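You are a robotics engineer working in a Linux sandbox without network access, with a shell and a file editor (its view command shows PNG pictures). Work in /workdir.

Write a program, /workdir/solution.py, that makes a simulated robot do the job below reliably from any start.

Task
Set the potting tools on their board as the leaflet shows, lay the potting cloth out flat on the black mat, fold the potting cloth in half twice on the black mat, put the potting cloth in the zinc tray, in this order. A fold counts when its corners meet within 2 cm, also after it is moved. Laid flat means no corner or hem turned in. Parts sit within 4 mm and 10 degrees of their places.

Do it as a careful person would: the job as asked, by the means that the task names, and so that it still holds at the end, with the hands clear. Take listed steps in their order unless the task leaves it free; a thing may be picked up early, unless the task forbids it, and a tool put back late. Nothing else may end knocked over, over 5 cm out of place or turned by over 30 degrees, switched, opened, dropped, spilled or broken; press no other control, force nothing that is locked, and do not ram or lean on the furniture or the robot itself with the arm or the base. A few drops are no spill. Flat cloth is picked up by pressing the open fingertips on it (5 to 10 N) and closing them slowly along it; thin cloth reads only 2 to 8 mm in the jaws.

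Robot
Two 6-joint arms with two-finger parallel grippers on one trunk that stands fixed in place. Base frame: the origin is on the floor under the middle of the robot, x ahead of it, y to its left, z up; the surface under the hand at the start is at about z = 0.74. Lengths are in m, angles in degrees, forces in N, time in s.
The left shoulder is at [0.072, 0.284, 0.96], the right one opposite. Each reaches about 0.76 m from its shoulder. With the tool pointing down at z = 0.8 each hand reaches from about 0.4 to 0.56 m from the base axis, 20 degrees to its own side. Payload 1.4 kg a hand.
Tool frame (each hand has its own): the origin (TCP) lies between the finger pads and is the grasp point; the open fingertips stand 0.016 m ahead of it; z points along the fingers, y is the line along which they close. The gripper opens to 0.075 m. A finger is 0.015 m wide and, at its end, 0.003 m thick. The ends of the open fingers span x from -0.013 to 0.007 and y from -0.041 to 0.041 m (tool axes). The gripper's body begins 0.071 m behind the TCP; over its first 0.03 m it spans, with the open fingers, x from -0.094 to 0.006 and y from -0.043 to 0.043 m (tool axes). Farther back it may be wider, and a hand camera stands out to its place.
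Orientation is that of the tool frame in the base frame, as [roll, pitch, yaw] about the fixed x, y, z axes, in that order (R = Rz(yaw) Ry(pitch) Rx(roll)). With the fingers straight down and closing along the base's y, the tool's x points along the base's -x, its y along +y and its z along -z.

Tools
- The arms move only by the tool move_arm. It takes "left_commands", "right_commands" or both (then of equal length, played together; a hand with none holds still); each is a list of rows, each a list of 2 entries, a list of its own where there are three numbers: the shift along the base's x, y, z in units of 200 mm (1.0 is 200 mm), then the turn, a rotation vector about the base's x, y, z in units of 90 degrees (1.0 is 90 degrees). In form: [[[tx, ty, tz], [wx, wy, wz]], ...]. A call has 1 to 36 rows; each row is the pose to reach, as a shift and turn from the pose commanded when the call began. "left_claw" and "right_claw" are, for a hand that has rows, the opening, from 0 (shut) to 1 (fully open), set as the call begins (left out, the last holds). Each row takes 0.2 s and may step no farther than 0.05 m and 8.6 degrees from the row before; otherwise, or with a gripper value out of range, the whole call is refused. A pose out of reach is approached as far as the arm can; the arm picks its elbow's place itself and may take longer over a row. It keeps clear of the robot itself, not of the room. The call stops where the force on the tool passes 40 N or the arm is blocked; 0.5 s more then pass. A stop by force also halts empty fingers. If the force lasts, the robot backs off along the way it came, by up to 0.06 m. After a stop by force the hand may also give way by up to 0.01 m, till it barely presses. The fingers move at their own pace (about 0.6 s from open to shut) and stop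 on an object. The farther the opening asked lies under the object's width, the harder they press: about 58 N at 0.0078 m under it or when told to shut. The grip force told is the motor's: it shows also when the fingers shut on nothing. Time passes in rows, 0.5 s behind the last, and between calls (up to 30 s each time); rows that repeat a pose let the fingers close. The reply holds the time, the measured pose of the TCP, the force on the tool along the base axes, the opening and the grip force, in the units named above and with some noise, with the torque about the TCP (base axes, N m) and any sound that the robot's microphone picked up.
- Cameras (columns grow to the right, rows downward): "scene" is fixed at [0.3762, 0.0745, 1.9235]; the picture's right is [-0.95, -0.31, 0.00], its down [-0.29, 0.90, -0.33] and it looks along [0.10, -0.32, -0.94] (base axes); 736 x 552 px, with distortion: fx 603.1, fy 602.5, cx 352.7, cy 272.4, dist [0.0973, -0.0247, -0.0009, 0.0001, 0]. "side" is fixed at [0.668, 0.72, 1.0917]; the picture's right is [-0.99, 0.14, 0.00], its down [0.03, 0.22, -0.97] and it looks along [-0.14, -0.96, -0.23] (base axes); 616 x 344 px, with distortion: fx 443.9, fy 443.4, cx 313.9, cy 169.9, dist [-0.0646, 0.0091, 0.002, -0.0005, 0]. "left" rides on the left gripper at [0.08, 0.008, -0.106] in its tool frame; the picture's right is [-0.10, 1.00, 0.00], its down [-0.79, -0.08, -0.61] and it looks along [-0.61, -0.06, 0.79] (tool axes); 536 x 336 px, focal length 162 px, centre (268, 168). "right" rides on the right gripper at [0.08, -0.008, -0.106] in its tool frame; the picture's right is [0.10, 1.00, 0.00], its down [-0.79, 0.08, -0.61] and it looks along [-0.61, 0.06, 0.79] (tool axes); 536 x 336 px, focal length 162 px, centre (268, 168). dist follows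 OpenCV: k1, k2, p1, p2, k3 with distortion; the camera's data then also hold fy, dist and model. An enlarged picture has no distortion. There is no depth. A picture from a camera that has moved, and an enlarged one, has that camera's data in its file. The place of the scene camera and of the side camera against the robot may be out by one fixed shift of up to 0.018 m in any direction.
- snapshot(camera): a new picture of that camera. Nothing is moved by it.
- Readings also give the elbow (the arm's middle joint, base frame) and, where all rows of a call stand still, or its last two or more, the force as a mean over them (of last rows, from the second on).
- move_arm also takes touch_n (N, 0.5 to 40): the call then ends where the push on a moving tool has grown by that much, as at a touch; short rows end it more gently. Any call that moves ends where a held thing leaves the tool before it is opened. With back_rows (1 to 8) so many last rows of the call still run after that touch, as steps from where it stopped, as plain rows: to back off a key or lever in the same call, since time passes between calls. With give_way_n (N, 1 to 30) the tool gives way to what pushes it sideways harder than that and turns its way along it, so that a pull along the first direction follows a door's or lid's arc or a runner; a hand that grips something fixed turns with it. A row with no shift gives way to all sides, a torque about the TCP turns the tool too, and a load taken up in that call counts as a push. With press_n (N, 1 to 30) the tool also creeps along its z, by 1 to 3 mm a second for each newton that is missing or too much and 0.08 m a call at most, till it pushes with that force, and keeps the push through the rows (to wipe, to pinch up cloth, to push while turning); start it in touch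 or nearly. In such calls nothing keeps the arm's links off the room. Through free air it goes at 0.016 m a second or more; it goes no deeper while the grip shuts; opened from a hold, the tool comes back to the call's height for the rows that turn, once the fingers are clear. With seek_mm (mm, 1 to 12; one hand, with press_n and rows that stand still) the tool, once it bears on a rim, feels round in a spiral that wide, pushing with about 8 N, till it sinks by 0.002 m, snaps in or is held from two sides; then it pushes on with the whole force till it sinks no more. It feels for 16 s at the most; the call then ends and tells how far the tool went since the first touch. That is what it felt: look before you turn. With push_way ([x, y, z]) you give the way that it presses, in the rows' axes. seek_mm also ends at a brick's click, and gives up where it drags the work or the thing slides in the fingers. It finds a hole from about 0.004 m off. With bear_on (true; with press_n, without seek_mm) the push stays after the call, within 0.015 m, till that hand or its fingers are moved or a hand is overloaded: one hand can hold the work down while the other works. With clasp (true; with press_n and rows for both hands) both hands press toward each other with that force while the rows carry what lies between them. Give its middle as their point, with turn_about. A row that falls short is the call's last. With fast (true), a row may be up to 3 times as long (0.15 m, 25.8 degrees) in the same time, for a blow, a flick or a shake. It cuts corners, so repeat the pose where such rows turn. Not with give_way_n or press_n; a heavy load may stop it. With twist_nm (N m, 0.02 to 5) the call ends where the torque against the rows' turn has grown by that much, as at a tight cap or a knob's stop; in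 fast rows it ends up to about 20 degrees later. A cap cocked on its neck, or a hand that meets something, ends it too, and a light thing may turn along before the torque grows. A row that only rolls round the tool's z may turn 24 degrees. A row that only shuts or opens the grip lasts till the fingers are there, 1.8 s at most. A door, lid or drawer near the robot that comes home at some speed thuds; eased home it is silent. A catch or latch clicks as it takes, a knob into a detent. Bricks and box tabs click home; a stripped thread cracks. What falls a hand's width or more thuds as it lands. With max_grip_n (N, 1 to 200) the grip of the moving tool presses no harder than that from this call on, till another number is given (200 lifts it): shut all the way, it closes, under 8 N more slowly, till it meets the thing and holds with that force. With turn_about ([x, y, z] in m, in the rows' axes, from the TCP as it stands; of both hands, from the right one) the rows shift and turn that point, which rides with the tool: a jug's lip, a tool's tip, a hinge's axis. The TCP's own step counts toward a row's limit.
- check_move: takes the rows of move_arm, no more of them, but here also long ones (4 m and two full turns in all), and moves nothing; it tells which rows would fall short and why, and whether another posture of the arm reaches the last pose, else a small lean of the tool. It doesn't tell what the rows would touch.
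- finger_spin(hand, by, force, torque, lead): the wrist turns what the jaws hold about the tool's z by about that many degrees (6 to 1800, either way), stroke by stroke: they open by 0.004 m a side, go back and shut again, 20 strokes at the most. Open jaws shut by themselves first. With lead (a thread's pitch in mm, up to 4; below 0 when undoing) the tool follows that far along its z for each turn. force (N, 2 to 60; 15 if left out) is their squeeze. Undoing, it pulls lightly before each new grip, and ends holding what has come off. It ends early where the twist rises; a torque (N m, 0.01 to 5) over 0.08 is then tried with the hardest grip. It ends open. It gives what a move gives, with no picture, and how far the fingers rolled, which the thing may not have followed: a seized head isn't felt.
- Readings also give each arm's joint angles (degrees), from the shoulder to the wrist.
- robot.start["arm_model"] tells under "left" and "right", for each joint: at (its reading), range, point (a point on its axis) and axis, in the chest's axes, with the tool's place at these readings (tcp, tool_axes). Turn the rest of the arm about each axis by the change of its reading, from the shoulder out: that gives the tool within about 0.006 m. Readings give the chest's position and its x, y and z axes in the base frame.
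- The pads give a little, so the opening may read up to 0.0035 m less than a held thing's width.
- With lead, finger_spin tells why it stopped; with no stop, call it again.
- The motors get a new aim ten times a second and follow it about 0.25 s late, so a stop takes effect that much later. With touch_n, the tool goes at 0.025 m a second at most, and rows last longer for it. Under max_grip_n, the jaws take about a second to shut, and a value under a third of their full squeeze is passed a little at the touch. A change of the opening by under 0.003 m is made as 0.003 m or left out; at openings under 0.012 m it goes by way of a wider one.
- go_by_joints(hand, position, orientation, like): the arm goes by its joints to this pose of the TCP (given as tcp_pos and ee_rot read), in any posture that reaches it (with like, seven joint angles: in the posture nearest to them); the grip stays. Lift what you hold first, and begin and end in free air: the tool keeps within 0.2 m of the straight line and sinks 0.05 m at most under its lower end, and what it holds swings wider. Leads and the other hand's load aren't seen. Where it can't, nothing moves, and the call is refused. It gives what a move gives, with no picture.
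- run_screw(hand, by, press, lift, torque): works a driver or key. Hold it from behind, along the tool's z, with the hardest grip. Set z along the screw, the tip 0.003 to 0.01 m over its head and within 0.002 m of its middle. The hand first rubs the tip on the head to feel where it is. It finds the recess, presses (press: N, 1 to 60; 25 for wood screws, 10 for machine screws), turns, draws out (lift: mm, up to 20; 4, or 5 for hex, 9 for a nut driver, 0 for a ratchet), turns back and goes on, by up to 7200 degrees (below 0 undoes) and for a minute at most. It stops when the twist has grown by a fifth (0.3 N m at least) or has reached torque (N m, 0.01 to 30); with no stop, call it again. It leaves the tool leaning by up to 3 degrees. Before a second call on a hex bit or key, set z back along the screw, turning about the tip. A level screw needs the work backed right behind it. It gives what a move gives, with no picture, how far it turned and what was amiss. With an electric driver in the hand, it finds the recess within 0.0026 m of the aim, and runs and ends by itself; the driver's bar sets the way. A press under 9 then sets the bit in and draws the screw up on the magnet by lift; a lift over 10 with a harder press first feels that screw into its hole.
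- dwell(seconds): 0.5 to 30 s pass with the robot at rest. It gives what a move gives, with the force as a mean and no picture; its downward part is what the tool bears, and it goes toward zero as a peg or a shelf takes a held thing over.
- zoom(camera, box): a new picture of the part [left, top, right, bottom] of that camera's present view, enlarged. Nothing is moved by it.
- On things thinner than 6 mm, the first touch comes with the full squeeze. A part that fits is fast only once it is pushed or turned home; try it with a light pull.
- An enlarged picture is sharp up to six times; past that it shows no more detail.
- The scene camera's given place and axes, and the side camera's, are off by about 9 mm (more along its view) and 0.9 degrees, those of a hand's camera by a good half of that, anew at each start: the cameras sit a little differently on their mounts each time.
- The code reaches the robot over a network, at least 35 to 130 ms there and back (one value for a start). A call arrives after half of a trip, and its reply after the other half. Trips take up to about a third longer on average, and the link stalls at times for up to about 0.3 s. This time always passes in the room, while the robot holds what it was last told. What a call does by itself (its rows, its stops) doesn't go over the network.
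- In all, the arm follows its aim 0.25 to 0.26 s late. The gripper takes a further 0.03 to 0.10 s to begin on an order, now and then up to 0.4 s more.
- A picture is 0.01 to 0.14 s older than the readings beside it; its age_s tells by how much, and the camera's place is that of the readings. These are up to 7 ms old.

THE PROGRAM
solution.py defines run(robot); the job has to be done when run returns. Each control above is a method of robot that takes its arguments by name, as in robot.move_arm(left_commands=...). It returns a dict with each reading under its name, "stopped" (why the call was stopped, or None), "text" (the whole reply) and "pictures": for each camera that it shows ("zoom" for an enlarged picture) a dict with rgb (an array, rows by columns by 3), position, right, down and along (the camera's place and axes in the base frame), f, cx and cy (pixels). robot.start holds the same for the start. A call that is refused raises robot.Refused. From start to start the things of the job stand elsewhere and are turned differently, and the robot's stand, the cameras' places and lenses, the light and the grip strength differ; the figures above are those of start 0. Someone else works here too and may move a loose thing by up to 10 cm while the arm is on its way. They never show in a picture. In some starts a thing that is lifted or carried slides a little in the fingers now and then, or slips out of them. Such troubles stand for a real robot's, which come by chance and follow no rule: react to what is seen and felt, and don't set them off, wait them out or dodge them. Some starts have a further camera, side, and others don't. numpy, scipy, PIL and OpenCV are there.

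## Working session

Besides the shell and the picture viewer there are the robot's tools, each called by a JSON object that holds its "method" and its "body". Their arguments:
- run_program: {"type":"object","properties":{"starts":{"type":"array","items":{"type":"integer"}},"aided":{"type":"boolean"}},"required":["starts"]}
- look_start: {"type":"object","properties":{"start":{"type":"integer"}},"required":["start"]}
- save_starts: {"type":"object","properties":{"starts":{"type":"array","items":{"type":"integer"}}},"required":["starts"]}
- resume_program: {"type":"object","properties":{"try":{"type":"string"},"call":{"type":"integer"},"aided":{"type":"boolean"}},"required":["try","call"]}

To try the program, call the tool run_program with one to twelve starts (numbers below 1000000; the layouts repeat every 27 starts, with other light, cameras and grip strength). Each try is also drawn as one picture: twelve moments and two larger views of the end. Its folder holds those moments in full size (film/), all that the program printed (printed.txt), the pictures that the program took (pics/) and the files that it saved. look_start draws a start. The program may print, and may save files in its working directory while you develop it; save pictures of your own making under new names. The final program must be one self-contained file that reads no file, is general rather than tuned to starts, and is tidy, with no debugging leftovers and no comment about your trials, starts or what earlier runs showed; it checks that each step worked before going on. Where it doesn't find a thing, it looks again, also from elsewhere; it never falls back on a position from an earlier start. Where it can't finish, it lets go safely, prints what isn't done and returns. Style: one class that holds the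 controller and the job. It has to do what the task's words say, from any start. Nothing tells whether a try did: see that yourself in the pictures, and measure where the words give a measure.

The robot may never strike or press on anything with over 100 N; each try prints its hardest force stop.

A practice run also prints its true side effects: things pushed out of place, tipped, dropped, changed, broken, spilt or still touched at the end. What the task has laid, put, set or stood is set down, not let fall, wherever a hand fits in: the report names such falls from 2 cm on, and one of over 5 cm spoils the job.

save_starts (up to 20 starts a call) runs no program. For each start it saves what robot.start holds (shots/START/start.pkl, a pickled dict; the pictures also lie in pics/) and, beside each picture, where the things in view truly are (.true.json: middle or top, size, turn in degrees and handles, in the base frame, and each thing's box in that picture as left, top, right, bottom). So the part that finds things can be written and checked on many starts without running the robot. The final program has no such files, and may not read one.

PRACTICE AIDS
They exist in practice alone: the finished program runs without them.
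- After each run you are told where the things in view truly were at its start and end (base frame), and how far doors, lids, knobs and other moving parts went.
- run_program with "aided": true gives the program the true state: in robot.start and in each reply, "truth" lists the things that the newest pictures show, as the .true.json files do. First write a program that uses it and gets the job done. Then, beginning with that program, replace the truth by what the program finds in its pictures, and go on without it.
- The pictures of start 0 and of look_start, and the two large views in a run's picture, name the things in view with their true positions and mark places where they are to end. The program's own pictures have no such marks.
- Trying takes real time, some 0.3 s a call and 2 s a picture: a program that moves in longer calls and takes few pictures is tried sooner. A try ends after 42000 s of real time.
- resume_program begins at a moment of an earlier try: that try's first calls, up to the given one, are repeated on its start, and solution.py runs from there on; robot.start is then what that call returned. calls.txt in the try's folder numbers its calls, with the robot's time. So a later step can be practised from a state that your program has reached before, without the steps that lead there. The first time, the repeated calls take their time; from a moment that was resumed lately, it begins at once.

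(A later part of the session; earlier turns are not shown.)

```bash
cd /workdir && for d in runs/078* runs/08[3-8]*; do grep -H "^STRIP" $d/dev.txt | head -2; done | sed 's/runs\///; s/\/dev.txt:STRIP [0-9]*_strip share/ /; s/facing.*\] {/{/' | cut -c1-150; grep "^STRIP\|hems moved\|ridge\|shift" runs/088_start112/dev.txt | sed 's/STRIP [0-9]*_strip share/ /; s/here.*\] {/{/' | cut -c1-150 | head -30
```

```text
078_start57  0.513 flaw 2 [379, 190, 379, 190] [1, 1, 2, 1] 2 {'01': [-2, -3, -1], '23': [1, 4, 2]}
078_start57  0.512 flaw 2 [380, 189, 378, 190] [1, 1, 2, 1] 2 {'01': [-1, -3, 0], '23': [-2, 4, 2]}
083_start17  0.521 flaw 2 [379, 193, 383, 192] [2, 1, 2, 1] 3 {'03': [-6, 4, 0], '12': [-5, 0, 1]}
083_start17  0.523 flaw 2 [381, 192, 385, 192] [2, 1, 2, 1] 0 {'03': [-4, 7, 0], '12': [-3, 2, 1]}
085_start63  0.517 flaw 1 [380, 192, 378, 191] [1, 1, 1, 1] 0 {'03': [1, -2, 2], '12': [1, 0, 1]}
085_start63  0.516 flaw 4 [379, 191, 381, 191] [2, 1, 1, 1] 5 {'03': [1, -2, 2], '12': [2, 1, 2]}
085_start66  0.517 flaw 2 [380, 190, 378, 192] [1, 1, 2, 2] 3 {'03': [-3, 1, -2], '12': [2, -2, -1]}
085_start66  0.518 flaw 2 [381, 190, 380, 192] [1, 1, 2, 1] 2 {'03': [-3, -1, -2], '12': [2, -2, -1]}
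085_start79  0.518 flaw 2 [377, 191, 382, 192] [2, 1, 2, 2] 0 {'03': [-1, 1, 2], '12': [3, 0, 2]}
085_start79  0.518 flaw 2 [379, 191, 382, 192] [1, 1, 2, 2] 1 {'03': [-1, 1, 2], '12': [3, 2, 2]}
086_start68  0.515 flaw 2 [379, 191, 383, 189] [2, 1, 1, 1] 1 {'01': [-2, -9, 5], '23': [1, 2, -6]}
086_start68  0.516 flaw 2 [381, 190, 385, 188] [2, 1, 2, 1] 0 {'01': [2, -9, 5], '23': [0, 2, -5]}
087_start100  0.514 flaw 5 [377, 190, 380, 192] [2, 2, 3, 1] 8 {'03': [-5, -3, -2], '12': [2, -3, -2]}
087_start100  0.516 flaw 2 [379, 189, 382, 192] [2, 3, 2, 1] 0 {'03': [-3, -4, -2], '12': [3, -2, -2]}
087_start58  0.519 flaw 2 [381, 190, 382, 191] [2, 1, 1, 1] 0 {'03': [1, -4, 13], '12': [5, -1, 1]}
087_start58  0.517 flaw 2 [381, 190, 382, 191] [2, 1, 1, 1] 3 {'03': [3, -3, 13], '12': [6, 1, 2]}
087_start98  0.508 flaw 3 [380, 189, 379, 186] [2, 1, 2, 1] 5 {'01': [4, -1, 2], '23': [-24, -20, 0]}
087_start98  0.507 flaw 3 [380, 189, 379, 186] [1, 1, 1, 1] 4 {'01': [5, 0, 2], '23': [-13, -29, 0]}
088_start110  0.516 flaw 2 [380, 190, 379, 191] [2, 1, 2, 1] 1 {'03': [-1, 0, -3], '12': [-2, -6, -1]}
088_start110  0.515 flaw 2 [381, 189, 380, 191] [2, 1, 2, 1] 1 {'03': [0, -1, -3], '12': [-1, -6, -1]}
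088_start111  0.511 flaw 5 [378, 187, 382, 192] [3, 1, 3, 1] 7 {'01': [1, -2, 0], '23': [-17, 9, 4]}
088_start111  0.507 flaw 5 [380, 184, 377, 192] [2, 2, 2, 1] 7 {'01': [2, -2, 1], '23': [-7, -1, -2]}
088_start112  0.510 flaw 6 [381, 186, 382, 190] [3, 2, 2, 1] 9 {'01': [1, 2, 2], '23': [-19, -2, 2]}
088_start112  0.507 flaw 8 [379, 186, 380, 190] [3, 3, 2, 1] 11 {'01': [0, 3, 2], '23': [-17, -14, 0]}
088_start113  0.519 flaw 4 [382, 189, 382, 192] [3, 1, 2, 1] 5 {'01': [0, -6, -1], '23': [2, 5, 1]}
088_start113  0.518 flaw 2 [381, 188, 382, 193] [2, 1, 2, 2] 3 {'01': [1, -6, 0], '23': [2, 6, 1]}
088_start115  0.519 flaw 4 [381, 189, 382, 193] [2, 1, 1, 1] 6 {'03': [-4, 0, -2], '12': [0, -2, -2]}
088_start115  0.516 flaw 3 [380, 190, 377, 194] [1, 2, 2, 1] 5 {'03': [-3, -1, -2], '12': [1, -1, -1]}
088_start117  0.519 flaw 2 [379, 190, 382, 193] [1, 1, 2, 1] 3 {'03': [-4, 6, 3], '12': [2, 3, 2]}
088_start117  0.512 flaw 2 [376, 187, 380, 194] [1, 2, 2, 1] 2 {'03': [-3, 4, 4], '12': [1, 3, 2]}
088_start118  0.514 flaw 4 [376, 192, 384, 190] [4, 1, 3, 1] 1 {'01': [1, -4, -2], '23': [2, 6, 1]}
088_start118  0.514 flaw 3 [378, 193, 379, 189] [2, 1, 3, 1] 1 {'01': [1, -4, -3], '23': [0, 5, 1]}
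088_start119  0.512 flaw 2 [381, 192, 378, 187] [2, 1, 1, 1] 2 {'03': [-3, -2, -2], '12': [-2, -1, -1]}
088_start119  0.512 flaw 2 [380, 192, 374, 190] [1, 1, 2, 1] 1 {'03': [1, -1, -1], '12': [-1, -3, -1]}
088_start120  0.512 flaw 3 [379, 189, 377, 191] [1, 2, 1, 1] 4 {'01': [-3, 0, -1], '23': [-3, 0, 2]}
088_start120  0.509 flaw 3 [378, 190, 377, 190] [1, 1, 1, 2] 4 {'01': [0, 0, -2], '23': [-3, 0, 2]}
088_start122  0.514 flaw 2 [380, 189, 378, 191] [1, 1, 2, 1] 3 {'03': [1, 3, 2], '12': [0, 0, 5]}
088_start122  0.511 flaw 2 [378, 189, 378, 191] [1, 1, 2, 1] 1 {'03': [5, 4, 0], '12': [0, 0, 5]}
   shift left [-2.9  3.4] 0.95 known 0.64
   shift right [-17.9   9.6] 0.97 known 0.84
   hems moved [-19.  22.  18. -44.] [0.0024, 0.0024]
  0.510 flaw 6 [381, 186, 382, 190] [3, 2, 2, 1] 9 facing -178 {'01': [1, 2, 2], '23': [-19, -2, 2]}
  0.507 flaw 8 [379, 186, 380, 190] [3, 3, 2, 1] 11 facing -157 {'01': [0, 3, 2], '23': [-17, -14, 0]}
  0.509 flaw 11 [377, 185, 383, 193] [6, 5, 2, 1] 15 facing -152 {'01': [-1, 3, 2], '23': [-15, -16, 0]}
  0.505 flaw 8 [375, 187, 383, 193] [8, 6, 2, 15] 11 facing -142 {'01': [-2, 1, 2], '23': [-11, -19, 0]}
  0.509 flaw 10 [374, 187, 386, 192] [2, 7, 2, 5] 14 facing -139 {'01': [-2, 2, 2], '23': [-11, -20, 2]}
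  0.455 flaw 46 [342, 190, 392, 193] [46, 5, 2, 55] 32 facing -136 {'01': [-1, 1, 2], '23': [-9, -20, 1]}
  0.476 flaw 30 [348, 188, 392, 195] [30, 6, 2, 43] 22 facing -128 {'01': [-2, 2, 2], '23': [-6, -22, 2]}
  0.511 flaw 8 [374, 187, 387, 193] [1, 7, 2, 5] 11 facing -119 {'01': [-3, 1, 2], '23': [-3, -23, 2]}
  0.474 flaw 74 [302, 188, 406, 214] [4, 5, 1, 13] 76 facing -119 {'01': [-3, 2, 2], '23': [-3, -21, 2]}
  0.515 flaw 7 [377, 186, 385, 193] [7, 5, 2, 1] 9 facing -108 {'01': [-3, 1, 2], '23': [1, -23, 2]}
  0.514 flaw 8 [374, 188, 385, 193] [7, 5, 3, 1] 11 facing -104 {'01': [-4, -1, 1], '23': [2, -21, 2]}
   shift left [-3.6  1.6] 0.98 known 0.65
   shift right [ 1.1 10.9] 0.86 known 0.84
   ridge left 0.0024
   ridge left 0.0024
   hems moved [ 19.   6.  -2. -18.] [0.0024, 0.002]
  0.470 flaw 48 [328, 196, 378, 188] [10, 22, 10, 1] 11 facing -103 {'01': [13, 1, 1], '23': [12, -31, 0]}
  0.494 flaw 37 [339, 191, 395, 197] [5, 12, 5, 10] 29 facing -104 {'01': [9, -2, 1], '23': [16, -31, 0]}
  0.514 flaw 14 [379, 193, 381, 190] [6, 13, 5, 2] 20 facing -98 {'01': [9, -1, 1], '23': [20, -32, 0]}
  0.513 flaw 12 [378, 192, 382, 190] [6, 13, 5, 5] 17 facing -100 {'01': [9, -1, 1], '23': [18, -32, 0]}
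  0.510 flaw 12 [372, 192, 383, 191] [5, 13, 5, 3] 16 facing -95 {'01': [8, -1, 2], '23': [20, -30, 0]}
  0.513 flaw 14 [380, 193, 381, 189] [5, 13, 5, 1] 20 facing -91 {'01': [8, -1, 2], '23': [23, -29, 0]}
  0.512 flaw 13 [378, 193, 382, 188] [5, 13, 5, 1] 19 facing -93 {'01': [7, 0, 2], '23': [21, -30, 0]}
  0.494 flaw 28 [348, 192, 385, 191] [5, 13, 5, 3] 8 facing -96 {'01': [8, -1, 2], '23': [20, -31, 0]}
  0.465 flaw 55 [321, 191, 366, 195] [5, 13, 6, 1] 14 facing -98 {'01': [7, -1, 4], '23': [19, -31, 0]}
  0.511 flaw 16 [376, 194, 383, 187] [4, 14, 5, 1] 23 facing -93 {'01': [7, -1, 2], '23': [21, -31, 0]}
  0.510 flaw 13 [377, 193, 382, 188] [5, 14, 6, 2] 18 facing -94 {'01': [7, 0, 2], '23': [21, -30, 0]}
```

```bash
cd /workdir && for d in runs/078* runs/08[3-8]*; do awk -v d=$d '/CHECKPOINT strip/{f=1; s=d} f&&/shift/{s=s" sh"$2 $3 $4 $5} f&&/pinch/{s=s" P "$2" "$4" "$5} f&&/ridge/{s=s" R "$3} f&&/hems moved/{sub(/hems moved/,""); print s, $0; f=0}' $d/dev.txt; done | sed 's/runs\///' | cut -c1-190; grep -n "^[A-Z_, ]* = " src/*.py | grep -i "inset\|gap\|fold\|ridge\|tow\|landing\|flaw" | cut -c1-220
```

```text
078_start57 shleft[-1.9-0.4]0.99 shright[0.40.6]0.96 P right 40 0.0031 R 0.0048 R 0.0055     [ 17.  17. -18. -18.] [0.0055, 0.0031]
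083_start17 shleft[0.10.1]0.97 shright[-2.60.4]0.99 P right 28 0.0034 R 0.004 R 0.0056     [ 14.  14. -21. -18.] [0.0056, 0.0034]
085_start63 shleft[-1.63.4]0.98 shright[-1.60.9]0.96 P right 40 0.0031 R 0.005 R 0.0058     [ 16.  16. -17. -19.] [0.0058, 0.0031]
085_start66 shleft[-2.41.6]0.98 shright[1.41.6]0.96 P right 40 0.0032 R 0.0046 R 0.0053     [ 16.  17. -17. -17.] [0.0053, 0.0032]
085_start79 shleft[-2.91.6]0.98 shright[-0.60.6]0.95 P right 40 0.0032 R 0.0037 R 0.0053     [ 18.  19. -18. -21.] [0.0053, 0.0032]
086_start68 shleft[0.41.4]0.98 shright[-2.40.4]0.93 P right 36 0.003 R 0.0046 R 0.0051     [ 23.  18. -19. -17.] [0.0051, 0.003]
087_start100 shleft[-0.42.6]0.97 shright[-2.4-1.4]0.97 P right 36 0.003 R 0.0046 R 0.0049     [ 18.  17. -15. -17.] [0.0049, 0.003]
087_start98 shleft[14.1-0.9]0.98 shright[-1.90.4]0.96 P right 40 0.0035 R 0.0042 R 0.0049     [ 25.  24. -14. -16.] [0.0049, 0.0034]
088_start110 shleft[-3.61.6]0.99 shright[1.93.6]0.98 P right 40 0.0034 R 0.0046 R 0.0049     [ 21.  22. -15. -16.] [0.0049, 0.0034]
088_start111 shleft[1.4-1.6] shright[-1.1-0.6]0.94 P right 36 0.0032 R 0.0048 R 0.004     [ 21.  20. -18. -20.] [0.004, 0.0032]
088_start112 shleft[-3.61.6]0.98 shright[1.110.9] P right 32 0.002 R 0.0024 R 0.0024     [ 19.   6.  -2. -18.] [0.0024, 0.002]
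088_start112 shleft[-2.41.9]0.94 shright[-0.6-2.4]0.94 P right 40 0.0032 R 0.0132 R 0.0136     [ 13.  18. -18. -19.] [0.0136, 0.0032]
088_start113 shleft[-1.61.4]0.98 shright[1.65.6]0.97 P right 40 0.003 R 0.0048 R 0.0046     [ 16.  21. -13. -17.] [0.0046, 0.003]
088_start115 shleft[-2.91.6]0.97 shright[-0.15.9]0.97 P right 40 0.0038 R 0.0049 R 0.0059     [ 15.  16. -16. -16.] [0.0059, 0.0038]
088_start117 shleft[-0.93.6]0.97 shright[0.60.6]0.94 P right 40 0.0034 R 0.0021 R 0.0026     [ 13.  -3.   2. -13.] [0.0026, 0.0034]
088_start117 shleft[-2.44.4]0.91 shright[-0.4-2.1]0.90 P right 40 0.003 R 0.004 R 0.004     [ 26.  24. -19. -28.] [0.004, 0.003]
088_start118 shleft[-2.61.6]0.99 shright[0.42.4]0.95 P right 40 0.0036 R 0.0053 R 0.0059     [ 16.  19. -14. -17.] [0.0059, 0.0036]
088_start119 shleft[4.4-0.4] shright[-6.4-0.6]0.97 P right 40 0.0035 R 0.0051 R 0.0061     [ 16.  18. -15. -16.] [0.0061, 0.0035]
088_start120 shleft[-0.61.4]0.99 shright[-1.92.1]0.95 P right 40 0.0031 R 0.0048 R 0.0051     [ 14.  15. -17. -18.] [0.0051, 0.0031]
088_start122 shleft[-2.60.4]0.98 shright[-0.4-0.4]0.94 P right 40 0.0032 R 0.0042 R 0.0064     [ 17.  17. -14. -15.] [0.0064, 0.0032]
src/c_body.py:9:FULL_GAP, TIP = 0.075, 0.016
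src/c_body.py:49:TIP_CORNERS = np.array([[0.0062, s * (FULL_GAP / 2 + 0.0015), TIP - 0.0006] for s in (-1, 1)])
src/d_space.py:5:STRAY, SHOVE_RUN, RIM_GAP = 0.041, 0.012, 0.034
src/e_cloth_vision.py:7:STRIPE_INSETS = np.arange(-0.006, 0.0101, 0.002)
src/e_cloth_vision.py:9:PINCH_GAP, FOLD_GAP, STROKE_GAP, HEM_INSET = 0.045, 0.05, 0.02, 0.014
src/e_cloth_vision.py:10:OPEN_INSET, RIDGE_INSET, RIDGE_GAP = 0.022, 0.082, 0.036
src/e_cloth_vision.py:11:FLAT_FLAW = 0.007
src/e_cloth_vision.py:14:HALF_SIDE, RIDGE, EASY_REACH = CLOTH_SIDE / 2, 0.024, 0.52
src/e_cloth_vision.py:15:TOW_HEIGHT, TOW_GAP, PINCH_FORCE, WIDE_GAP, LEAFLET_FOOT = 0.035, 0.03, 7, 0.06, (0.252, 0.11)
src/e_cloth_vision.py:18:LANDING = ((-0.09, 0.12, 0.02, 0.45), (-0.01, 0.07, 0.02, 0.45), (0.014, 0.05, 0.02, 0.45), (0.012, 0.03, 0.02, 0.45),
src/e_cloth_vision.py:22:FIRST_FOLD = ((0.24, 0.202, 0, 0), (0.22, 0.182, 0, 0), (0.14, 0.152, 0, 0), (0.105, 0.131, 0, 0), (0.065, 0.096, 0, 0),
src/e_cloth_vision.py:24:SECOND_FOLD = ((0.325, 0.208, 0.95, 0.24), (0.32, 0.188, 0.95, 0.24), (0.12, 0.141, 0.95, 0.24), (0.07, 0.094, 0.95, 0.17),
src/p_cloth.py:463:        T = shifted(T, (lift_to(out, 0.0) - T[:3, 1] * np.sign(T[:2, 1] @ out)) * WIDE_GAP / 2)
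```

```bash
cd /workdir && sed -n 1,150p src/g_arms.py | grep -v "# DEV"
```

```text
class PottingJob:
    """Drives the two arms through the whole job."""

    def __init__(self, robot):
        self.robot = robot
        self.reading = robot.start
        self.errors = {h: np.zeros(len(ERROR_SPREAD)) for h in HANDS}
        self.band = {h: np.tile(FRICTION_BAND, (2, 1)) for h in HANDS}
        self.aim = {h: self.motor_angles(h) for h in HANDS}
        self.sense = {h: np.zeros(6) for h in HANDS}
        self.aim_lost, self.parking = dict.fromkeys(HANDS, True), dict.fromkeys(HANDS, PARKED)
        self.gains = {name: colour_gain(p["rgb"]) for name, p in robot.start["pictures"].items()}
        self.scene, self.scene_pose = camera_of(robot.start["pictures"]["scene"]), None
        self.mat = self.board = self.tray = None
        self.poses, self.first_seen, self.rolls, self.handled, self.seated, self.decoys = {}, {}, {}, set(), set(), []
        self.ground, self.heap, self.homes, self.spreads = None, [], {}, iter(range(45))

    # ------------------------------------------------------------ moving

    def motor_angles(self, hand):
        return solve_arm(hand, read_pose(self.reading, hand))[0]

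    def where(self, hand):
        return true_pose(hand, self.errors[hand], self.motor_angles(hand), self.sense[hand])

    def gap(self, hand):
        return self.reading[hand + "_finger_gap"]

    def angles_for(self, hand, T):
        """Motor angles that put the tool at these true poses, backlash aside, and their slack."""
        q, slack = solve_arm(hand, pose(p=-self.errors[hand][16:19]) @ T)
        q = q - joint_errors(self.errors[hand], q, 0.0)
        return q, np.minimum(slack + 0.07 * (slack > 0), np.minimum(q - JOINT_LOW, JOINT_HIGH - q).min(-1))

    def aims_along(self, hand, path):
        """Motor aims that lead each joint along a path through its friction band and backlash."""
        anchor, sense = self.motor_angles(hand), self.sense[hand].copy()
        play = self.errors[hand][6:12]
        lag = self.aim[hand] - anchor
        anchor = anchor + play * sense
        aims, senses = [], []
        for q in path:
            moving = np.abs(q - anchor) > 0.0015
            way = np.sign(q - anchor)
            band = np.where(way > 0, *self.band[hand]) * friction_load(q)
            stuck = np.clip(lag * way, band, 1.6 * band) if len(path) == 1 else band
            lag, sense, anchor = np.where(moving, way * stuck, lag), np.where(moving, way, sense), np.where(moving, q, anchor)
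            aims.append(np.clip(anchor - play * sense + lag, JOINT_LOW, JOINT_HIGH))
            senses.append(sense)
        return aims, senses

    def regain_aim(self, hand):
        """Aims the motors where they stand: a stop or a pressing move leaves their aim unknown."""
        self.aim[hand], self.aim_lost[hand] = self.motor_angles(hand), False
        try:
            self.reading = self.robot.go_by_joints(hand=hand, position=self.reading[hand + "_tcp_pos"], like=self.reading[hand + "_joint angles"],
                                                   orientation=self.reading[hand + "_ee_rot"])
        except self.robot.Refused:
            self.aim_lost[hand] = True

    def next_rows(self, goals, stretch):
        """Takes as many motor aims off the list as make one call; gives the rows and the last aims."""
        last = {h: self.aim[h] for h in goals[0]}
        origins = {h: tool_pose(h, q) for h, q in last.items()}
        rows, before = {h: [] for h in last}, {h: np.zeros((2, 3)) for h in last}
        for _ in range(36):
            for parts in itertools.count(1):
                aims = {h: q + (goals[0][h] - q) / parts for h, q in last.items()}
                row = {h: pose_change(origins[h], tool_pose(h, q)) for h, q in aims.items()}
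                if all((np.linalg.norm(row[h] - before[h], axis=1) <= stretch * ROW_LIMITS).all() for h in last):
                    break
            last, before = aims, row
            for h in last:
                rows[h].append((row[h] / ROW_UNITS[:, None]).tolist())
            if parts == 1:
                goals.pop(0)
            if not goals or max(norm(r[1]) for r in row.values()) > 2.4:
                break
        return rows, last

    def play(self, paths, claws=None, still=1, free=False, **options):
        """Runs joint paths of one or both hands together; returns why it was stopped, or None."""
        for h in paths:
            if self.aim_lost[h] and "press_n" not in options:
                self.regain_aim(h)
        plans = {h: self.aims_along(h, p) for h, p in paths.items()}
        goals = [{h: plans[h][0][min(i, len(p) - 1)] for h, p in paths.items()} for i in range(max(map(len, paths.values())) + still)]
        start, stopped, short = {h: self.motor_angles(h) for h in paths}, None, False
        while goals and not stopped:
            rows, aims = self.next_rows(goals, 3 if options.get("fast") else 1)
            call = {h + "_commands": r for h, r in rows.items()}
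            call.update({h + "_claw": float(np.clip(gap / FULL_GAP, 0, 1)) for h, gap in (claws or {}).items()})
            self.reading, claws = self.robot.move_arm(**call, **options), None
            self.aim.update(aims)
            short = short or "short by" in self.reading["text"]
            behind = max(np.abs(self.motor_angles(h) - aims[h]).max() for h in paths) > 0.09 or shortfall(self.reading) > 0.03
            stopped = self.reading["stopped"] or ("blocked" if short and behind else None)
        for h in paths:
            q, sense = self.motor_angles(h), plans[h][1][-1]
            self.aim_lost[h] = bool(stopped or short or "press_n" in options or self.aim_lost[h])
            moved = np.abs(q - start[h]) > 0.003
            self.sense[h] = np.where(moved, np.sign(q - start[h]) if stopped else sense, self.sense[h])
            if free and still and not self.aim_lost[h]:
                self.learn_friction(h, [start[h], *paths[h]], sense)
        return stopped

    def learn_friction(self, hand, path, sense):
        """Follows how far each joint trails its aim, up and down, after it has moved slowly through free air."""
        q = self.motor_angles(hand)
        slow = ((q - path[0]) * sense > 0.006) & (np.abs(path[-1] - path[-2]) < 0.06)
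        seen = np.clip((self.aim[hand] - q) * sense / friction_load(q), 0.2 * FRICTION_BAND, 2.2 * FRICTION_BAND)
        self.band[hand] += 0.25 * np.array([slow & (sense > 0), slow & (sense < 0)]) * (seen - self.band[hand])

    def line(self, hand, goal, step=0.04, start=None):
        """Joint path of a straight move, one entry for each 0.2 s."""
        start = self.where(hand) if start is None else start
        count = math.ceil(max(norm(goal[:3, 3] - start[:3, 3]) / step, norm(turn_of(inverse(start) @ goal)) / 0.13, 1e-9))
        return list(self.angles_for(hand, np.array([blend(start, goal, (i + 1) / count) for i in range(count)]))[0])

    def swing(self, hand, goal, start=None):
        """Joint path with all joints turning evenly to these motor angles."""
        start = self.motor_angles(hand) if start is None else start
        poses = [tool_pose(hand, start + (goal - start) * s) for s in np.linspace(0, 1, 9)]
        steps = [inverse(A) @ B for A, B in zip(poses, poses[1:])]
        count = math.ceil(8 * max(max(norm(S[:3, 3]) / 0.045, norm(turn_of(S)) / 0.136) for S in steps) + 1e-9)
        return [start + (goal - start) * (i + 1) / count for i in range(count)]

    def settle(self, hand, goal, within=0.0012, tries=4):
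        """Nudges the tool until it rests at a pose, its height less strictly; gives how far off it stays."""
        for _ in range(tries):
            shift, twist = pose_change(self.where(hand), goal)
            if (norm(shift * [1, 1, 0.4]) < within and norm(twist) < 0.02) or self.play({hand: [self.angles_for(hand, goal)[0]]}):
                break
        return norm(pose_change(self.where(hand), goal)[0])

    # ------------------------------------------------------------ looking

    def picture(self, name, box=None):
        """A developed picture with the camera at its best known pose and the robot blanked out."""
        if box is None:
            cam = camera_of(self.robot.snapshot(camera=name)["pictures"][name])
            if self.gains.get(name) is None:
                self.gains[name] = colour_gain(cam.rgb)
        else:
            cam = camera_of(self.robot.zoom(camera=name, box=[int(round(b)) for b in box])["pictures"]["zoom"])
        if name in HANDS:
            cam.angles, cam.sense = solve_arm(name, cam.T @ inverse(MOUNT[name]))[0], self.sense[name].copy()
            cam.T = true_pose(name, self.errors[name], cam.angles, cam.sense) @ true_mount(name, self.errors[name])
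```

```bash
cd /workdir && cat src/e_cloth_vision.py
```

```text
# ---------------------------------------------------------------- seeing the cloth

CLOTH_SIDE = 0.376
STRIPE_PERIOD, STRIPE_WIDTH = 0.0463, 0.003
STRIPE_INSETS = np.arange(-0.006, 0.0101, 0.002)
PLAN_STEP, SPOT_STEP = 0.001, 0.006
PINCH_GAP, FOLD_GAP, STROKE_GAP, HEM_INSET = 0.045, 0.05, 0.02, 0.014
OPEN_INSET, RIDGE_INSET, RIDGE_GAP = 0.022, 0.082, 0.036
FLAT_FLAW = 0.007
# What a pinch is worth at so much from a corner. It leaves a lasting crease, which curls a corner that is too near.
CORNER_WORTH = ((0.03, 0.044, 0.052, 0.072, 0.085, 0.11), (-2.0, 0.0, 0.9, 1.0, 0.3, 0.0))
HALF_SIDE, RIDGE, EASY_REACH = CLOTH_SIDE / 2, 0.024, 0.52
TOW_HEIGHT, TOW_GAP, PINCH_FORCE, WIDE_GAP, LEAFLET_FOOT = 0.035, 0.03, 7, 0.06, (0.252, 0.11)
# How the fingertips land outspread cloth: how far from their last place and how high they are, how far each hand pulls outward, and
# how far the fingers are tilted ahead. Only when the cloth is taut does the hem in front of the hands come to lie forward.
LANDING = ((-0.09, 0.12, 0.02, 0.45), (-0.01, 0.07, 0.02, 0.45), (0.014, 0.05, 0.02, 0.45), (0.012, 0.03, 0.02, 0.45),
           (0.0, 0.005, 0.02, 0.45), (0.0, 0.005, 0.0, 0.45))
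# How the fingertips lay down cloth that hangs from a crease: how far from their last place and how high they are, how far the fingers
# are tilted toward the trailing cloth, and how the crease slants. Four layers fan out as they hang; a long, slanted drag gathers them.
FIRST_FOLD = ((0.24, 0.202, 0, 0), (0.22, 0.182, 0, 0), (0.14, 0.152, 0, 0), (0.105, 0.131, 0, 0), (0.065, 0.096, 0, 0),
              (0.02, 0.037, 0.8, 0), (0.0, 0.0095, 0.8, 0))
SECOND_FOLD = ((0.325, 0.208, 0.95, 0.24), (0.32, 0.188, 0.95, 0.24), (0.12, 0.141, 0.95, 0.24), (0.07, 0.094, 0.95, 0.17),
               (0.02, 0.035, 0.73, 0), (0.0, 0.01, 0.73, 0))


def across(v):
    """The level vector a quarter turn to the left."""
    v = np.asarray(v, float)
    return np.stack([-v[..., 1], v[..., 0]], -1)


def map_value(ground, layer, points):
    i = np.clip(np.round((np.asarray(points)[..., :2] - ground.origin) / 0.01).astype(int), 0, len(layer) - 1)
    return layer[i[..., 0], i[..., 1]]


def plan_points(middle, half):
    ticks = np.arange(-half, half, PLAN_STEP)
    return np.stack(np.meshgrid(middle[0] + ticks, middle[1] + ticks), -1)


def plan_sample(view, layer, points):
    return sample(layer, (np.asarray(points)[..., :2] - view.origin) / PLAN_STEP)


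def cloth_view(origin, tones, unknown, near=None):
    """The cloth in a plan of colour tones: its mask, its outline (anticlockwise, every 2 mm) and its stripes."""
    smooth = cv2.GaussianBlur(tones, (0, 0), 1.0)
    warm = (smooth[..., 0] - smooth[..., 1] > 0.17) & (smooth[..., 0] > 0.035) & (smooth[..., 0] < 0.6) & (smooth[..., 2] > 3.45) & ~unknown
    warm = cv2.morphologyEx(warm.astype(np.uint8), cv2.MORPH_OPEN, np.ones((5, 5), np.uint8))
    contours = cv2.findContours(cv2.morphologyEx(warm, cv2.MORPH_CLOSE, np.ones((3, 3), np.uint8)), cv2.RETR_EXTERNAL,
                                cv2.CHAIN_APPROX_NONE)[0]
    contours = [c for c in contours if cv2.contourArea(c) > 0.002 / PLAN_STEP ** 2]
    if not contours:
        return None
    contour = max(contours, key=lambda c: cv2.contourArea(c) if near is None
                  else cv2.pointPolygonTest(c, ((near - origin) / PLAN_STEP).tolist(), True))
    mask = cv2.fillPoly(np.zeros_like(warm), [contour], 1).astype(np.float32)
    line = ndimage.gaussian_filter1d(contour[:, 0].astype(float), 1.5, axis=0, mode="wrap")
    line = line if cv2.contourArea(contour, True) > 0 else line[::-1]
    run = np.r_[0, np.cumsum(np.linalg.norm(np.diff(line, axis=0, append=line[:1]), axis=1))]
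    outline = np.stack([np.interp(np.arange(0, run[-1], 2.0), run[:-1], c, period=run[-1]) for c in line.T], 1)
    view = NS(origin=np.asarray(origin), mask=mask, red=smooth[..., 0].copy(), bright=smooth[..., 2].copy(),
              outline=origin + outline * PLAN_STEP, share=float(mask.sum()) * (PLAN_STEP / CLOTH_SIDE) ** 2,
              middle=origin + np.argwhere(mask).mean(0)[::-1] * PLAN_STEP,
              depth=cv2.distanceTransform(mask.astype(np.uint8), cv2.DIST_L2, 5) * PLAN_STEP,
              unknown=cv2.dilate(unknown.astype(np.float32), np.ones((9, 9), np.uint8)))
    view.corners = outline_corners(view)
    return view


def stripe_match(view, grid, along, inward, phases):
    """How well the stripes in grids (n x along x inward) fit those by a hem, with the cross stripes at the best of these phases."""
    def stripes(ticks, firsts):
        return np.exp(-0.5 * (((ticks - firsts[:, None] + STRIPE_PERIOD / 2) % STRIPE_PERIOD - STRIPE_PERIOD / 2) / STRIPE_WIDTH) ** 2)

    models = (stripes(along, phases)[:, None, :, None] + stripes(inward, STRIPE_INSETS)[:, None]).reshape(-1, len(along) * len(inward)).T
    grid = grid.reshape(-1, len(models), 2)
    inside, red = plan_sample(view, view.depth, grid) > 0.002, np.minimum(plan_sample(view, view.red, grid), 0.25)
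    count = inside.sum(1, keepdims=True) + 1e-9
    red = (red - (red * inside).sum(1, keepdims=True) / count) * inside
    spread = inside @ models ** 2 - (inside @ models) ** 2 / count
    scores = red @ models / np.sqrt((red ** 2).sum(1, keepdims=True) * np.maximum(spread, 0) + 1e-9)
    return scores.max(1) * (inside.mean(1) > 0.6)


def outline_corners(view):
    """The points of the outline that stick out, each rated as a corner of the cloth's own (0 to 1)."""
    P = view.outline
    ahead, behind = (np.roll(P, -s * 15, 0) - np.roll(P, -s * 2, 0) for s in (1, -1))
    opening = np.arctan2((across(ahead) * behind).sum(1), (ahead * behind).sum(1)) % (2 * math.pi)
    chord = np.linalg.norm(np.roll(P, -10, 0) - np.roll(P, 10, 0), axis=1) + (opening > 2.5)
    corners, ticks = [], np.arange(0.003, 0.059, 0.002)
    for i in np.flatnonzero((chord == ndimage.minimum_filter1d(chord, 17, mode="wrap")) & (opening < 2.4)):
        lines, bend = [], 0.0
        for s in (1, -1):
            arc = P[(i + s * np.arange(3, 20)) % len(P)]
            _, spread, axes = np.linalg.svd(arc - arc.mean(0))
            lines.append((arc.mean(0), axes[0] * np.sign(axes[0] @ (arc[-1] - arc[0]))))
            bend = max(bend, spread[1] / math.sqrt(len(arc)))
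        (a, u), (b, v) = lines
        angle = math.atan2(across(u) @ v, u @ v) % (2 * math.pi)
        tip = a + u * (across(v) @ (b - a)) / (across(v) @ u) if 0.5 < angle < 2.5 else P[i]
        blunt = float(np.linalg.norm(P - tip, axis=1).min())
        tip = tip if blunt < 0.008 else P[i]
        stripes = stripe_match(view, tip + ticks[:, None, None] * u + ticks[:, None] * v, ticks, ticks, STRIPE_INSETS)[0]
        own = (np.clip((stripes - 0.35) / 0.35, 0, 1) * np.clip(1.5 - abs(angle - math.pi / 2) / 0.4, 0, 1)
               * np.clip(1.6 - blunt / 0.006, 0, 1) * np.clip(1.6 - bend / 0.002, 0.2, 1))
        if not plan_sample(view, view.unknown, P[None, i:i + 1])[0, 0]:
            pointed = np.clip((0.108 - norm(P[i - 30] - P[(i + 30) % len(P)])) / 0.024, 0, 1)
            corners.append(NS(tip=tip, own=float(own), pointed=float(pointed)))
    return corners


def edge_spots(view):
    """Places for a pinch, every 6 mm along the outline: how much the edge there looks like a hem, and how near a corner may be."""
    P = view.outline
    smooth = ndimage.uniform_filter1d(P, 15, axis=0, mode="wrap")[::3]
    chords = (np.roll(P, -13, 0) - np.roll(P, 13, 0))[::3]
    along = chords / np.linalg.norm(chords, axis=1, keepdims=True)
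    ticks, phases, match = np.arange(-0.03, 0.031, 0.002), np.arange(0, STRIPE_PERIOD, 0.002), 0.0
    for depths in (np.arange(0.003, 0.036, 0.002), np.arange(0.003, 0.059, 0.002)):
        grid = smooth[:, None, None] + ticks[:, None, None] * along[:, None, None] + depths[:, None] * across(along)[:, None, None]
        match = match + stripe_match(view, grid, ticks, depths, phases) / 2
    hem = np.clip((match - 0.5) / 0.25, 0, 1) * np.clip((np.linalg.norm(chords, axis=1) - 0.046) / 0.004, 0, 1)
    points = smooth + across(along) * (HEM_INSET + 0.008 * (1.2 - hem))[:, None]
    footing = plan_sample(view, view.depth, points[:, None] + np.array([-0.5, 0.5])[:, None] * PINCH_GAP * along[:, None]).min(1)
    seen = plan_sample(view, view.unknown, smooth[None])[0] == 0
    by_corners = np.array([max(c.own, 0.5 * c.pointed) * np.interp(np.linalg.norm(points - c.tip, axis=1), *CORNER_WORTH) for c in view.corners] + [0 * hem])
    worth = hem + by_corners.max(0) + by_corners.min(0) - 100 * np.maximum(0.009 - footing, 0) - 3 * ~seen
    return NS(edge=smooth, points=points, along=along, hem=hem * seen, worth=worth)


def hold_worth(spots):
    """For each two spots, what it is worth to hold both. Most if they lie on opposite hems, and a third hem runs close by between them."""
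    first, count, span = np.arange(len(spots.hem))[:, None], len(spots.hem), spots.points - spots.points[:, None]
    length, steps, flaws = np.linalg.norm(span, axis=2) + 1e-9, (first.T - first) % count, np.cumsum(np.tile(1 - spots.hem, 2))
    facing = spots.hem[:, None] * np.interp((across(spots.along)[:, None] * span).sum(2) / length, [-0.2, 0.0, 0.7, 0.93, 0.985], [0, 0.3, 0.4, 0.7, 1])
    run = SPOT_STEP * steps
    close_by = np.interp(SPOT_STEP * (flaws[first + steps] - flaws[first]), [0.1, 0.3], [1, 0]) * np.interp(run - length, [0.12, 0.26], [1, 0])
    full_width = np.interp(length, [0.28, 0.3, 0.325, 0.37, 0.41], [-0.25, 0.1, 1, 1, 0])
    return (1.5 * facing * facing.T * full_width * (1 + np.maximum(close_by, close_by.T))
            + np.interp(length, [0.1, 0.11, 0.17, 0.3, 0.38, 0.43], [-50, -0.3, 0.3, 0.75, 0.75, -0.5]))


def hem_corners(view):
    """Where the lines along the four sides of a roughly oblong outline meet, anticlockwise."""
    P = view.outline
    corners = cv2.boxPoints(cv2.minAreaRect((P * 1000).astype(np.float32))) / 1000.0
    corners = corners[np.argsort([heading(c - view.middle) for c in corners])]
    for scale in (0.02, 0.012, 0.007, 0.004, 0.003):
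        lines = []
        for a, b in zip(corners, np.roll(corners, -1, 0)):
            u = unit(b - a)
            along, inward = (P - a) @ u, (P - a) @ across(u)
            weight = (np.abs(along - norm(b - a) / 2) < norm(b - a) / 2 - 0.008) / (1 + (inward / scale) ** 2) + 1e-9
            slope, offset = np.polyfit(along, inward, 1, w=weight)
            lines.append((a + offset * across(u), u + slope * across(u)))
        corners = np.array([a + u * (across(v) @ (b - a)) / (across(v) @ u) for (a, u), (b, v) in zip(lines[-1:] + lines, lines)])
    return corners


def squareness(view, yaw, whole, unironed):
    """The corners of an outspread cloth and their ranks round from a heading, how much is missing at each, and how much sides and diagonals are short.

    By rank, whole tells the corners that lay flat before they went out of sight, and unironed what a corner lacked before it was ironed.
    One that has yielded to the iron is no longer turned in, though its tip may stand up."""
    corners = hem_corners(view)
    for corner in view.corners:
        k = np.linalg.norm(corners - corner.tip, axis=1).argmin()
        if corner.own > 0.5 and norm(corners[k] - corner.tip) < 0.02:
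            corners[k] = corner.tip
    sides, tree = np.roll(corners, -1, 0) - corners, cKDTree(view.outline)
    ranks = np.argsort(np.argsort([wrap(heading(c - corners.mean(0)) - yaw) for c in corners]))
    marks = corners[:, None] + np.linspace(0.1, 0.9, 25)[:, None] * sides[:, None]
    notches = (tree.query(marks)[0] * (plan_sample(view, view.mask + view.unknown, marks) < 0.5)).max(1)
    lacking, nearest = tree.query(corners)
    hidden = plan_sample(view, view.unknown, view.outline[None, nearest])[0] > 0
    missing = np.maximum(lacking - hidden * np.where(whole[ranks], 0.08, 0.022) - 0.009 * (lacking < unironed[ranks] - 0.004), 0)
    found = NS(corners=corners, middle=corners.mean(0), ranks=ranks, missing=missing, notches=notches,
               short=CLOTH_SIDE - np.linalg.norm(sides, axis=1),
               slack=CLOTH_SIDE * math.sqrt(2) - np.linalg.norm(np.roll(corners, 2, 0) - corners, axis=1))
    share = view.share + hidden @ (lacking / CLOTH_SIDE) ** 2
    found.flaw = max(*missing, *notches, *np.abs(found.short), *0.7 * found.slack, 0.25 * (0.995 - share))
    pleated = found.short.reshape(2, 2).max(0).min() < 0.036 and found.flaw < 0.17 and max(*missing, *notches) < 0.045
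    found.outspread = view.share > 0.58 and (pleated or (view.share > 0.8 and found.flaw < 0.09))
    return found


def rolled_side(view, state, trailing):
    """The side of an outspread cloth that is pleated or rolled under and whether its hem shows, or None. It is seldom the side that trailed."""
    spots, hems, plain = edge_spots(view), np.zeros(4), np.zeros(4)
    for k, (a, b) in enumerate(zip(state.corners, np.roll(state.corners, -1, 0))):
        hems[k] = spots.hem[cKDTree(spots.edge).query(a + np.outer(np.linspace(0.1, 0.9, 25), b - a))[1]].mean()
        plain[k] = hems[k] + sum(c.own for c in view.corners if min(norm(c.tip - a), norm(c.tip - b)) < 0.02) / 4 - across(unit(b - a)) @ trailing / 2
    k = int(state.short.argmax())
    k = min((k - 1) % 4, (k + 1) % 4, key=lambda side: plain[side])
    return (k, hems[k] > 0.7) if state.short.max() > (0.027 if hems[k] > 0.7 else 0.014) else None


def inset_point(view, point, inward, inset):
    """The place this far inside the cloth's edge, on the line through a point near that edge."""
    line = point + np.outer(np.arange(-0.03, 0.03, 0.0005), inward)
    return line[(plan_sample(view, view.mask, line[None])[0] > 0.5).argmax()] + inset * inward


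def oblong(view, closed):
    """The folded cloth's corners, anticlockwise from the edge that about faces a direction; its sides; and how far it is from a rectangle."""
    corners = hem_corners(view)
    corners = np.roll(corners, -int(np.argmax([across(unit(a - b)) @ closed for a, b in zip(corners, np.roll(corners, -1, 0))])), 0)
    sides = np.roll(corners, -1, 0) - corners
    marks = corners[:, None] + np.linspace(0.08, 0.92, 25)[:, None] * sides[:, None]
    skew = abs(norm(corners[0] - corners[2]) - norm(corners[1] - corners[3]))
    return NS(corners=corners, middle=corners.mean(0), sides=np.linalg.norm(sides, axis=1), facing=across(unit(sides[2] - sides[0])),
              ragged=cKDTree(view.outline).query(marks)[0].max(1), skew=skew)


def towed(point, by):
    """Where the strip's middle goes and how far the strip turns when it lies round the origin and is drawn at a point."""
    middle, swing, spread = np.zeros(2), 0.0, 0.35 * HALF_SIDE ** 2
    for _ in range(5):
        arm = point - middle
        step = across(arm) @ by / 5 / (spread + arm @ arm)
        middle, point, swing = point + by / 5 - turn(step * UP)[:2, :2] @ arm, point + by / 5, swing + step
    return [*middle, swing]


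def strip_pulls(states):
    """For states (x, y, facing) of the strip: where the strokes by which it is steered begin and end, and the states that they lead to."""
    pulls = []
    for *signs, angle, run in itertools.product((1, -1), (1, -1), np.radians(range(-10, 91, 20)), (0.03, 0.06, 0.095, 0.13)):
        point, by = np.multiply(signs, [HALF_SIDE / 2 - 0.028, HALF_SIDE - 0.028]), run * direction(angle) * signs
        pulls.append([[*point, 0], [*point + by, 0], towed(point, by)])
    T = np.array([flat_pose(*state, state[2]) for state in states])
    return [placed(T, points) for points in np.swapaxes(pulls, 0, 1)]
```

```bash
cd /workdir && cat src/h_plan.py | grep -v "# DEV"; cat ed.py
```

```text
    # ------------------------------------------------------------ keeping clear

    def solids(self, skip=()):
        found = {"platform": [solid(pose(p=PLATFORM[0]), PLATFORM[1])]}
        found["table"] = [solid(pose(p=[0, 0, TABLE_Z - 0.1]), (3, 3, 0.1))]
        found.update(self.furniture(), **self.item_solids(), heap=self.heap)
        return [s for name, parts in found.items() if name not in skip for s in parts]

    def furniture(self):
        F = self.table_frame()
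        rim = [solid(self.tray @ pose(p=[*(TRAY_HALF * side), 0]), (*np.where(side, 0.002, TRAY_HALF), TRAY_RIM))
               for side in ((1, 0), (-1, 0), (0, 1), (0, -1))]
        return {"board": [solid(shifted(self.board, -UP * 0.02), (*BOARD_HALF, 0.02))], "tray": rim,
                "leaflet": [solid(F @ pose(turn([0, 0.55, 0]), [0.38, 0.335, 0.1]), (0.06, 0.25, 0.17))],
                "wall": [solid(F @ pose(p=[0.97, 0, 0]), (0.5, 3, 3))]}

    def item_solids(self):
        return {item.name: [solid(self.poses[item.name] @ s.T, s.half, s.radius) for s in item.solids] for item in KIT if item.name in self.poses}

    def clearance(self, hand, T, q, gap, skip=(), load=None):
        """Least distance of an arm, at true tool poses T with angles q, from the things round it and the other arm."""
        balls = hand_balls(gap) if load is None else np.vstack([hand_balls(gap), load])
        centres, solids = placed(T, balls[:, :3]), self.solids(skip)
        links, link_radii = arm_balls(hand, q)
        least = np.minimum(least_distance(solids, centres, balls[:, 3]), least_distance(solids, links, link_radii))
        if OTHER[hand] not in skip:
            other = OTHER[hand]
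            theirs = hand_balls(self.gap(other))[::3]
            others, other_radii = arm_balls(other, self.motor_angles(other))
            others = np.vstack([others, apply(self.where(other), theirs[:, :3]), SHOULDER[other], SHOULDER[other] - 0.06 * UP])
            other_radii = np.r_[other_radii, theirs[:, 3] + 0.01, 0.06, 0.06]
            mine, radii = np.concatenate([centres[:, ::3], links], 1), np.r_[balls[::3, 3] + 0.01, link_radii]
            for centre, radius in zip(others, other_radii):
                least = np.minimum(least, (np.linalg.norm(mine - centre, axis=2) - radii).min(1) - radius)
        foot = solid(pose(p=SHOULDER[hand] - 0.05 * UP), (0, 0, 0.1), 0.055)
        return np.minimum(least, least_distance([foot], centres, balls[:, 3]))

    def pose_quality(self, hand, T, gap, skip=(), load=None):
        """Joint slack and clearance for true tool poses; poses out of reach get no clearance."""
        q, slack = self.angles_for(hand, T)
        room, ok = np.full(len(T), -1.0), slack > 0.02
        if ok.any():
            room[ok] = self.clearance(hand, T[ok], q[ok], gap, skip, load)
        return slack, room

    def way_to(self, hand, goal, gap=0.0, load=None, skip=()):
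        """Joint path to these motor angles, by way of a raised posture where the direct way is not clear."""
        start, width = self.motor_angles(hand), max(gap, self.gap(hand))

        def room(route):
            q = np.concatenate([np.linspace(a, b, int(np.abs(b - a).max() / 0.04) + 2) for a, b in zip(route, route[1:])])
            T = np.array([true_pose(hand, self.errors[hand], x, 0.0) for x in q])
            clear = self.clearance(hand, T, q, width, skip, load)
            from_start, to_goal = (np.linalg.norm(T[:, :3, 3] - T[i, :3, 3], axis=1) for i in (0, -1))
            wanted = np.minimum(0.03, np.minimum(clear[0] - 0.004 + 0.1 * from_start, clear[-1] - 0.004 + 0.1 * to_goal))
            return (clear - wanted).min()

        def raised(q, by):
            return np.clip(q - by * np.array([0, 1.0, 0.2, -0.8, 0, 0]), JOINT_LOW + 0.05, JOINT_HIGH - 0.05)

        def folded(q):
            return np.r_[q[0], PARKED[1:4] - [0.25, 0, 0.25], PARKED[4], q[5]]

        routes = [[start, goal]] + [[start, raised((start + goal) / 2, by), goal] for by in (0.2, 0.45)]
        routes += [[start, raised(start, by), raised(goal, by), goal] for by in (0.2, 0.45)]
        routes += [[start, raised(start, 0.25), folded(start), folded(goal), raised(goal, 0.25), goal]]
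        route = next((r for r in routes if room(r) >= 0), None) or max(routes, key=room)
        return [q for a, b in zip(route, route[1:]) for q in self.swing(hand, b, a)]

    def travel(self, hand, T, gap=None, load=None, skip=(), **options):
        """Takes an arm clear of everything to a tool pose, setting its opening on the way."""
        path = self.way_to(hand, self.angles_for(hand, T)[0], gap or 0.0, load, skip)
        return self.play({hand: path}, None if gap is None else {hand: gap}, free=True, **options)

    def park(self, hands=HANDS):
        """Folds arms out to their sides, clear of the table and of the scene camera's view."""
        for group in [hands] + 2 * [[h] for h in hands]:
            paths = {h: self.swing(h, PARKED) if self.tray is None else self.way_to(h, self.parking[h]) for h in group if not self.parked(h)}
            if paths:
                self.play(paths, free=True)

    def parked(self, hand):
        return np.abs(self.motor_angles(hand) - self.parking[hand]).max() < 0.1

    def choose_parking(self):
        """Lets each arm park as far back as it takes to leave board and tray in the scene camera's sight."""
        eye = self.scene_pose[:3, 3]
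        rays = np.vstack([apply(T, box_grid((0, 0), half, 0.025)) for T, half in ((self.board, BOARD_HALF), (self.tray, TRAY_HALF))]) - eye
        for hand in HANDS:
            centres, radii = arm_balls(hand, PARKINGS)
            passing = np.linalg.norm(np.cross(centres[..., None, :] - eye, rays), axis=-1) / np.linalg.norm(rays, axis=1)
            self.parking[hand] = PARKINGS[((passing < radii[:, None] + 0.01).any(1).sum(1) + 3 * np.arange(len(PARKINGS))).argmin()]

    def arms_apart(self, poses, gap=0.01):
        """Least distance between the two arms at these tool poses (n x 4 x 4 for each)."""
        balls, sets = hand_balls(gap)[::2], []
        for h in HANDS:
            links, radii = arm_balls(h, self.angles_for(h, poses[h])[0])
            sets.append(np.concatenate([placed(poses[h], balls[:, :3]), links], 1))
        radii, (a, b) = np.r_[balls[:, 3] + 0.004, radii], sets
        squares = (a ** 2).sum(2)[:, :, None] + (b ** 2).sum(2)[:, None] - 2 * a @ b.transpose(0, 2, 1)
        return (np.sqrt(np.maximum(squares, 0)) - radii[:, None] - radii).min((1, 2))

    def tip(self, hand):
        return apply(self.where(hand), FINGERTIP)

    def plan_carry(self, hand, points, start, wishes, hinge=None, others=None):
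        """Tool poses, near the wished axes, that lead the fingertips from a start pose through points; and their cost.

        A hinge is the tool axis that lies along a held crease; others are the other hand's poses at the same times."""
        last, turns = self.angles_for(hand, start)[0][None], NEAR_TURNS if hinge is None else hinge_turns(hinge)
        totals, layers = np.zeros(1), []
        for i, (p, wish) in enumerate(zip(points, wishes)):
            if hinge is None:
                T = tip_poses(np.concatenate([wish @ turns, turn([0, 0, heading(p - SHOULDER[hand])]) @ STANCES]), p)
                cost = 0.7 * (2 - T[:, :3, 1] @ wish[:, 1] - T[:, :3, 2] @ wish[:, 2])
            else:
                T = tip_poses(wish @ turns, p)
                cost = 6 * (1 - T[:, :3, :3] @ hinge @ (wish @ hinge)) + (6 if i == len(points) - 1 else 2.5 if i > len(points) - 7 else 0.5) * (1 - T[:, :3, 2] @ wish[:, 2])
            q, slack = self.angles_for(hand, T)
            cost += 3 * np.maximum(0.2 - slack, 0)
            best = np.argsort(cost + 100 * (slack < 0.04))[:min(250, (slack >= 0.04).sum())]
            if not len(best):
                return None, math.inf
            T, q = T[best], q[best]
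            room = self.clearance(hand, T, q, 0.01, skip=("table", OTHER[hand]))
            room = np.minimum(room, lowest(T, 0.01, 0.005) - MAT_Z + 0.018)
            cost = cost[best] + 60 * np.maximum(0.028 - room, 0) + 50 * (room < 0.008)
            if others is not None:
                cost += crowding(self.arms_apart({hand: T, OTHER[hand]: others[i][None]})) / 2
            steps = totals + 3 * (((q[:, None] - last) * [1, 1, 1, 1, 1, 0.6]) ** 2).sum(2)
            layers.append((T, steps.argmin(1)))
            totals, last = steps.min(1) + cost, q
        k, poses = totals.argmin(), []
        for T, back in layers[::-1]:
            poses.insert(0, T[k])
            k = back[k]
        return poses, float(totals.min())

    def follow(self, plans, step=0.03, **options):
        """Leads one or both hands through their poses in step with each other."""
        last, paths = {h: self.where(h) for h in plans}, {h: [] for h in plans}
        for goals in zip(*plans.values()):
            goals = dict(zip(plans, goals))
            count = max(len(self.line(h, goals[h], step, last[h])) for h in plans)
            for h in plans:
                between = [blend(last[h], goals[h], (i + 1) / count) for i in range(count)]
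                tips = np.linspace(apply(last[h], FINGERTIP), apply(goals[h], FINGERTIP), count + 1)[1:]
                paths[h] += list(self.angles_for(h, tip_poses(np.array(between)[:, :3, :3], tips))[0])
            last = goals
        return self.play(paths, **{"free": True, **options})

    def plan_routes(self, starts, routes, axes=None, creased=False):
        """Plans the fingertips' polylines from start poses; axes are the wished tool axes at their corners."""
        plans, costs, tasks = {}, {}, {}
        points, at = waypoints([[apply(starts[h], FINGERTIP), *routes[h]] for h in routes], 0.06)
        for h, p in zip(routes, points):
            marks = [pose(R) for R in [starts[h][:3, :3], *(axes[h] if axes else [starts[h][:3, :3]] * len(routes[h]))]]
            wishes = [blend(marks[math.ceil(s) - 1], marks[math.ceil(s)], s - math.ceil(s) + 1)[:3, :3] for s in at]
            tasks[h] = (h, p, starts[h], wishes, unit(np.cross(starts[h][:3, 1], UP)) @ starts[h][:3, :3] if creased else None)
            plans[h], costs[h] = self.plan_carry(*tasks[h])
            if costs[h] >= 50:
                return plans, costs[h]
        if len(plans) == 2 and crowding(self.arms_apart({h: np.array(plans[h]) for h in HANDS})).any():
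            for h in (*HANDS, HANDS[0]):
                plans[h], costs[h] = self.plan_carry(*tasks[h], plans[OTHER[h]])
        return plans, sum(costs.values())

    def carry(self, routes, axes=None, step=0.03, **options):
        """Leads the fingertips of one or both hands along polylines; returns False if there is no clear way."""
        plans, cost = self.plan_routes({h: self.where(h) for h in routes}, routes, axes)
        if cost < 50:
            self.follow(plans, step, **options)
        return cost < 50

    def passable(self, plans):
        """Whether the robot itself finds the hands' way through these poses clear of its body and of its other arm."""
        rows = {}
        for h, poses in plans.items():
            origin = tool_pose(h, self.aim[h])
            goals = [tool_pose(h, q) for q in self.angles_for(h, np.array(poses))[0]]
            rows[h + "_commands"] = [(pose_change(origin, T) / ROW_UNITS[:, None]).tolist() for T in goals[:36]]
        try:
            return shortfall(self.robot.check_move(**rows)) < 0.004
        except self.robot.Refused:
            return True
def sub(f,a,b,n=1):
    s=open('/workdir/'+f).read();assert s.count(a)>=1 and (n==0 or s.count(a)==n),(f,s.count(a),a[:60]);open('/workdir/'+f,'w').write(s.replace(a,b))
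def between(f,a,b,new):
    s=open('/workdir/'+f).read();i=s.index(a);k=len(s) if b is None else s.index(b,i);open('/workdir/'+f,'w').write(s[:i]+new+s[k:])
```

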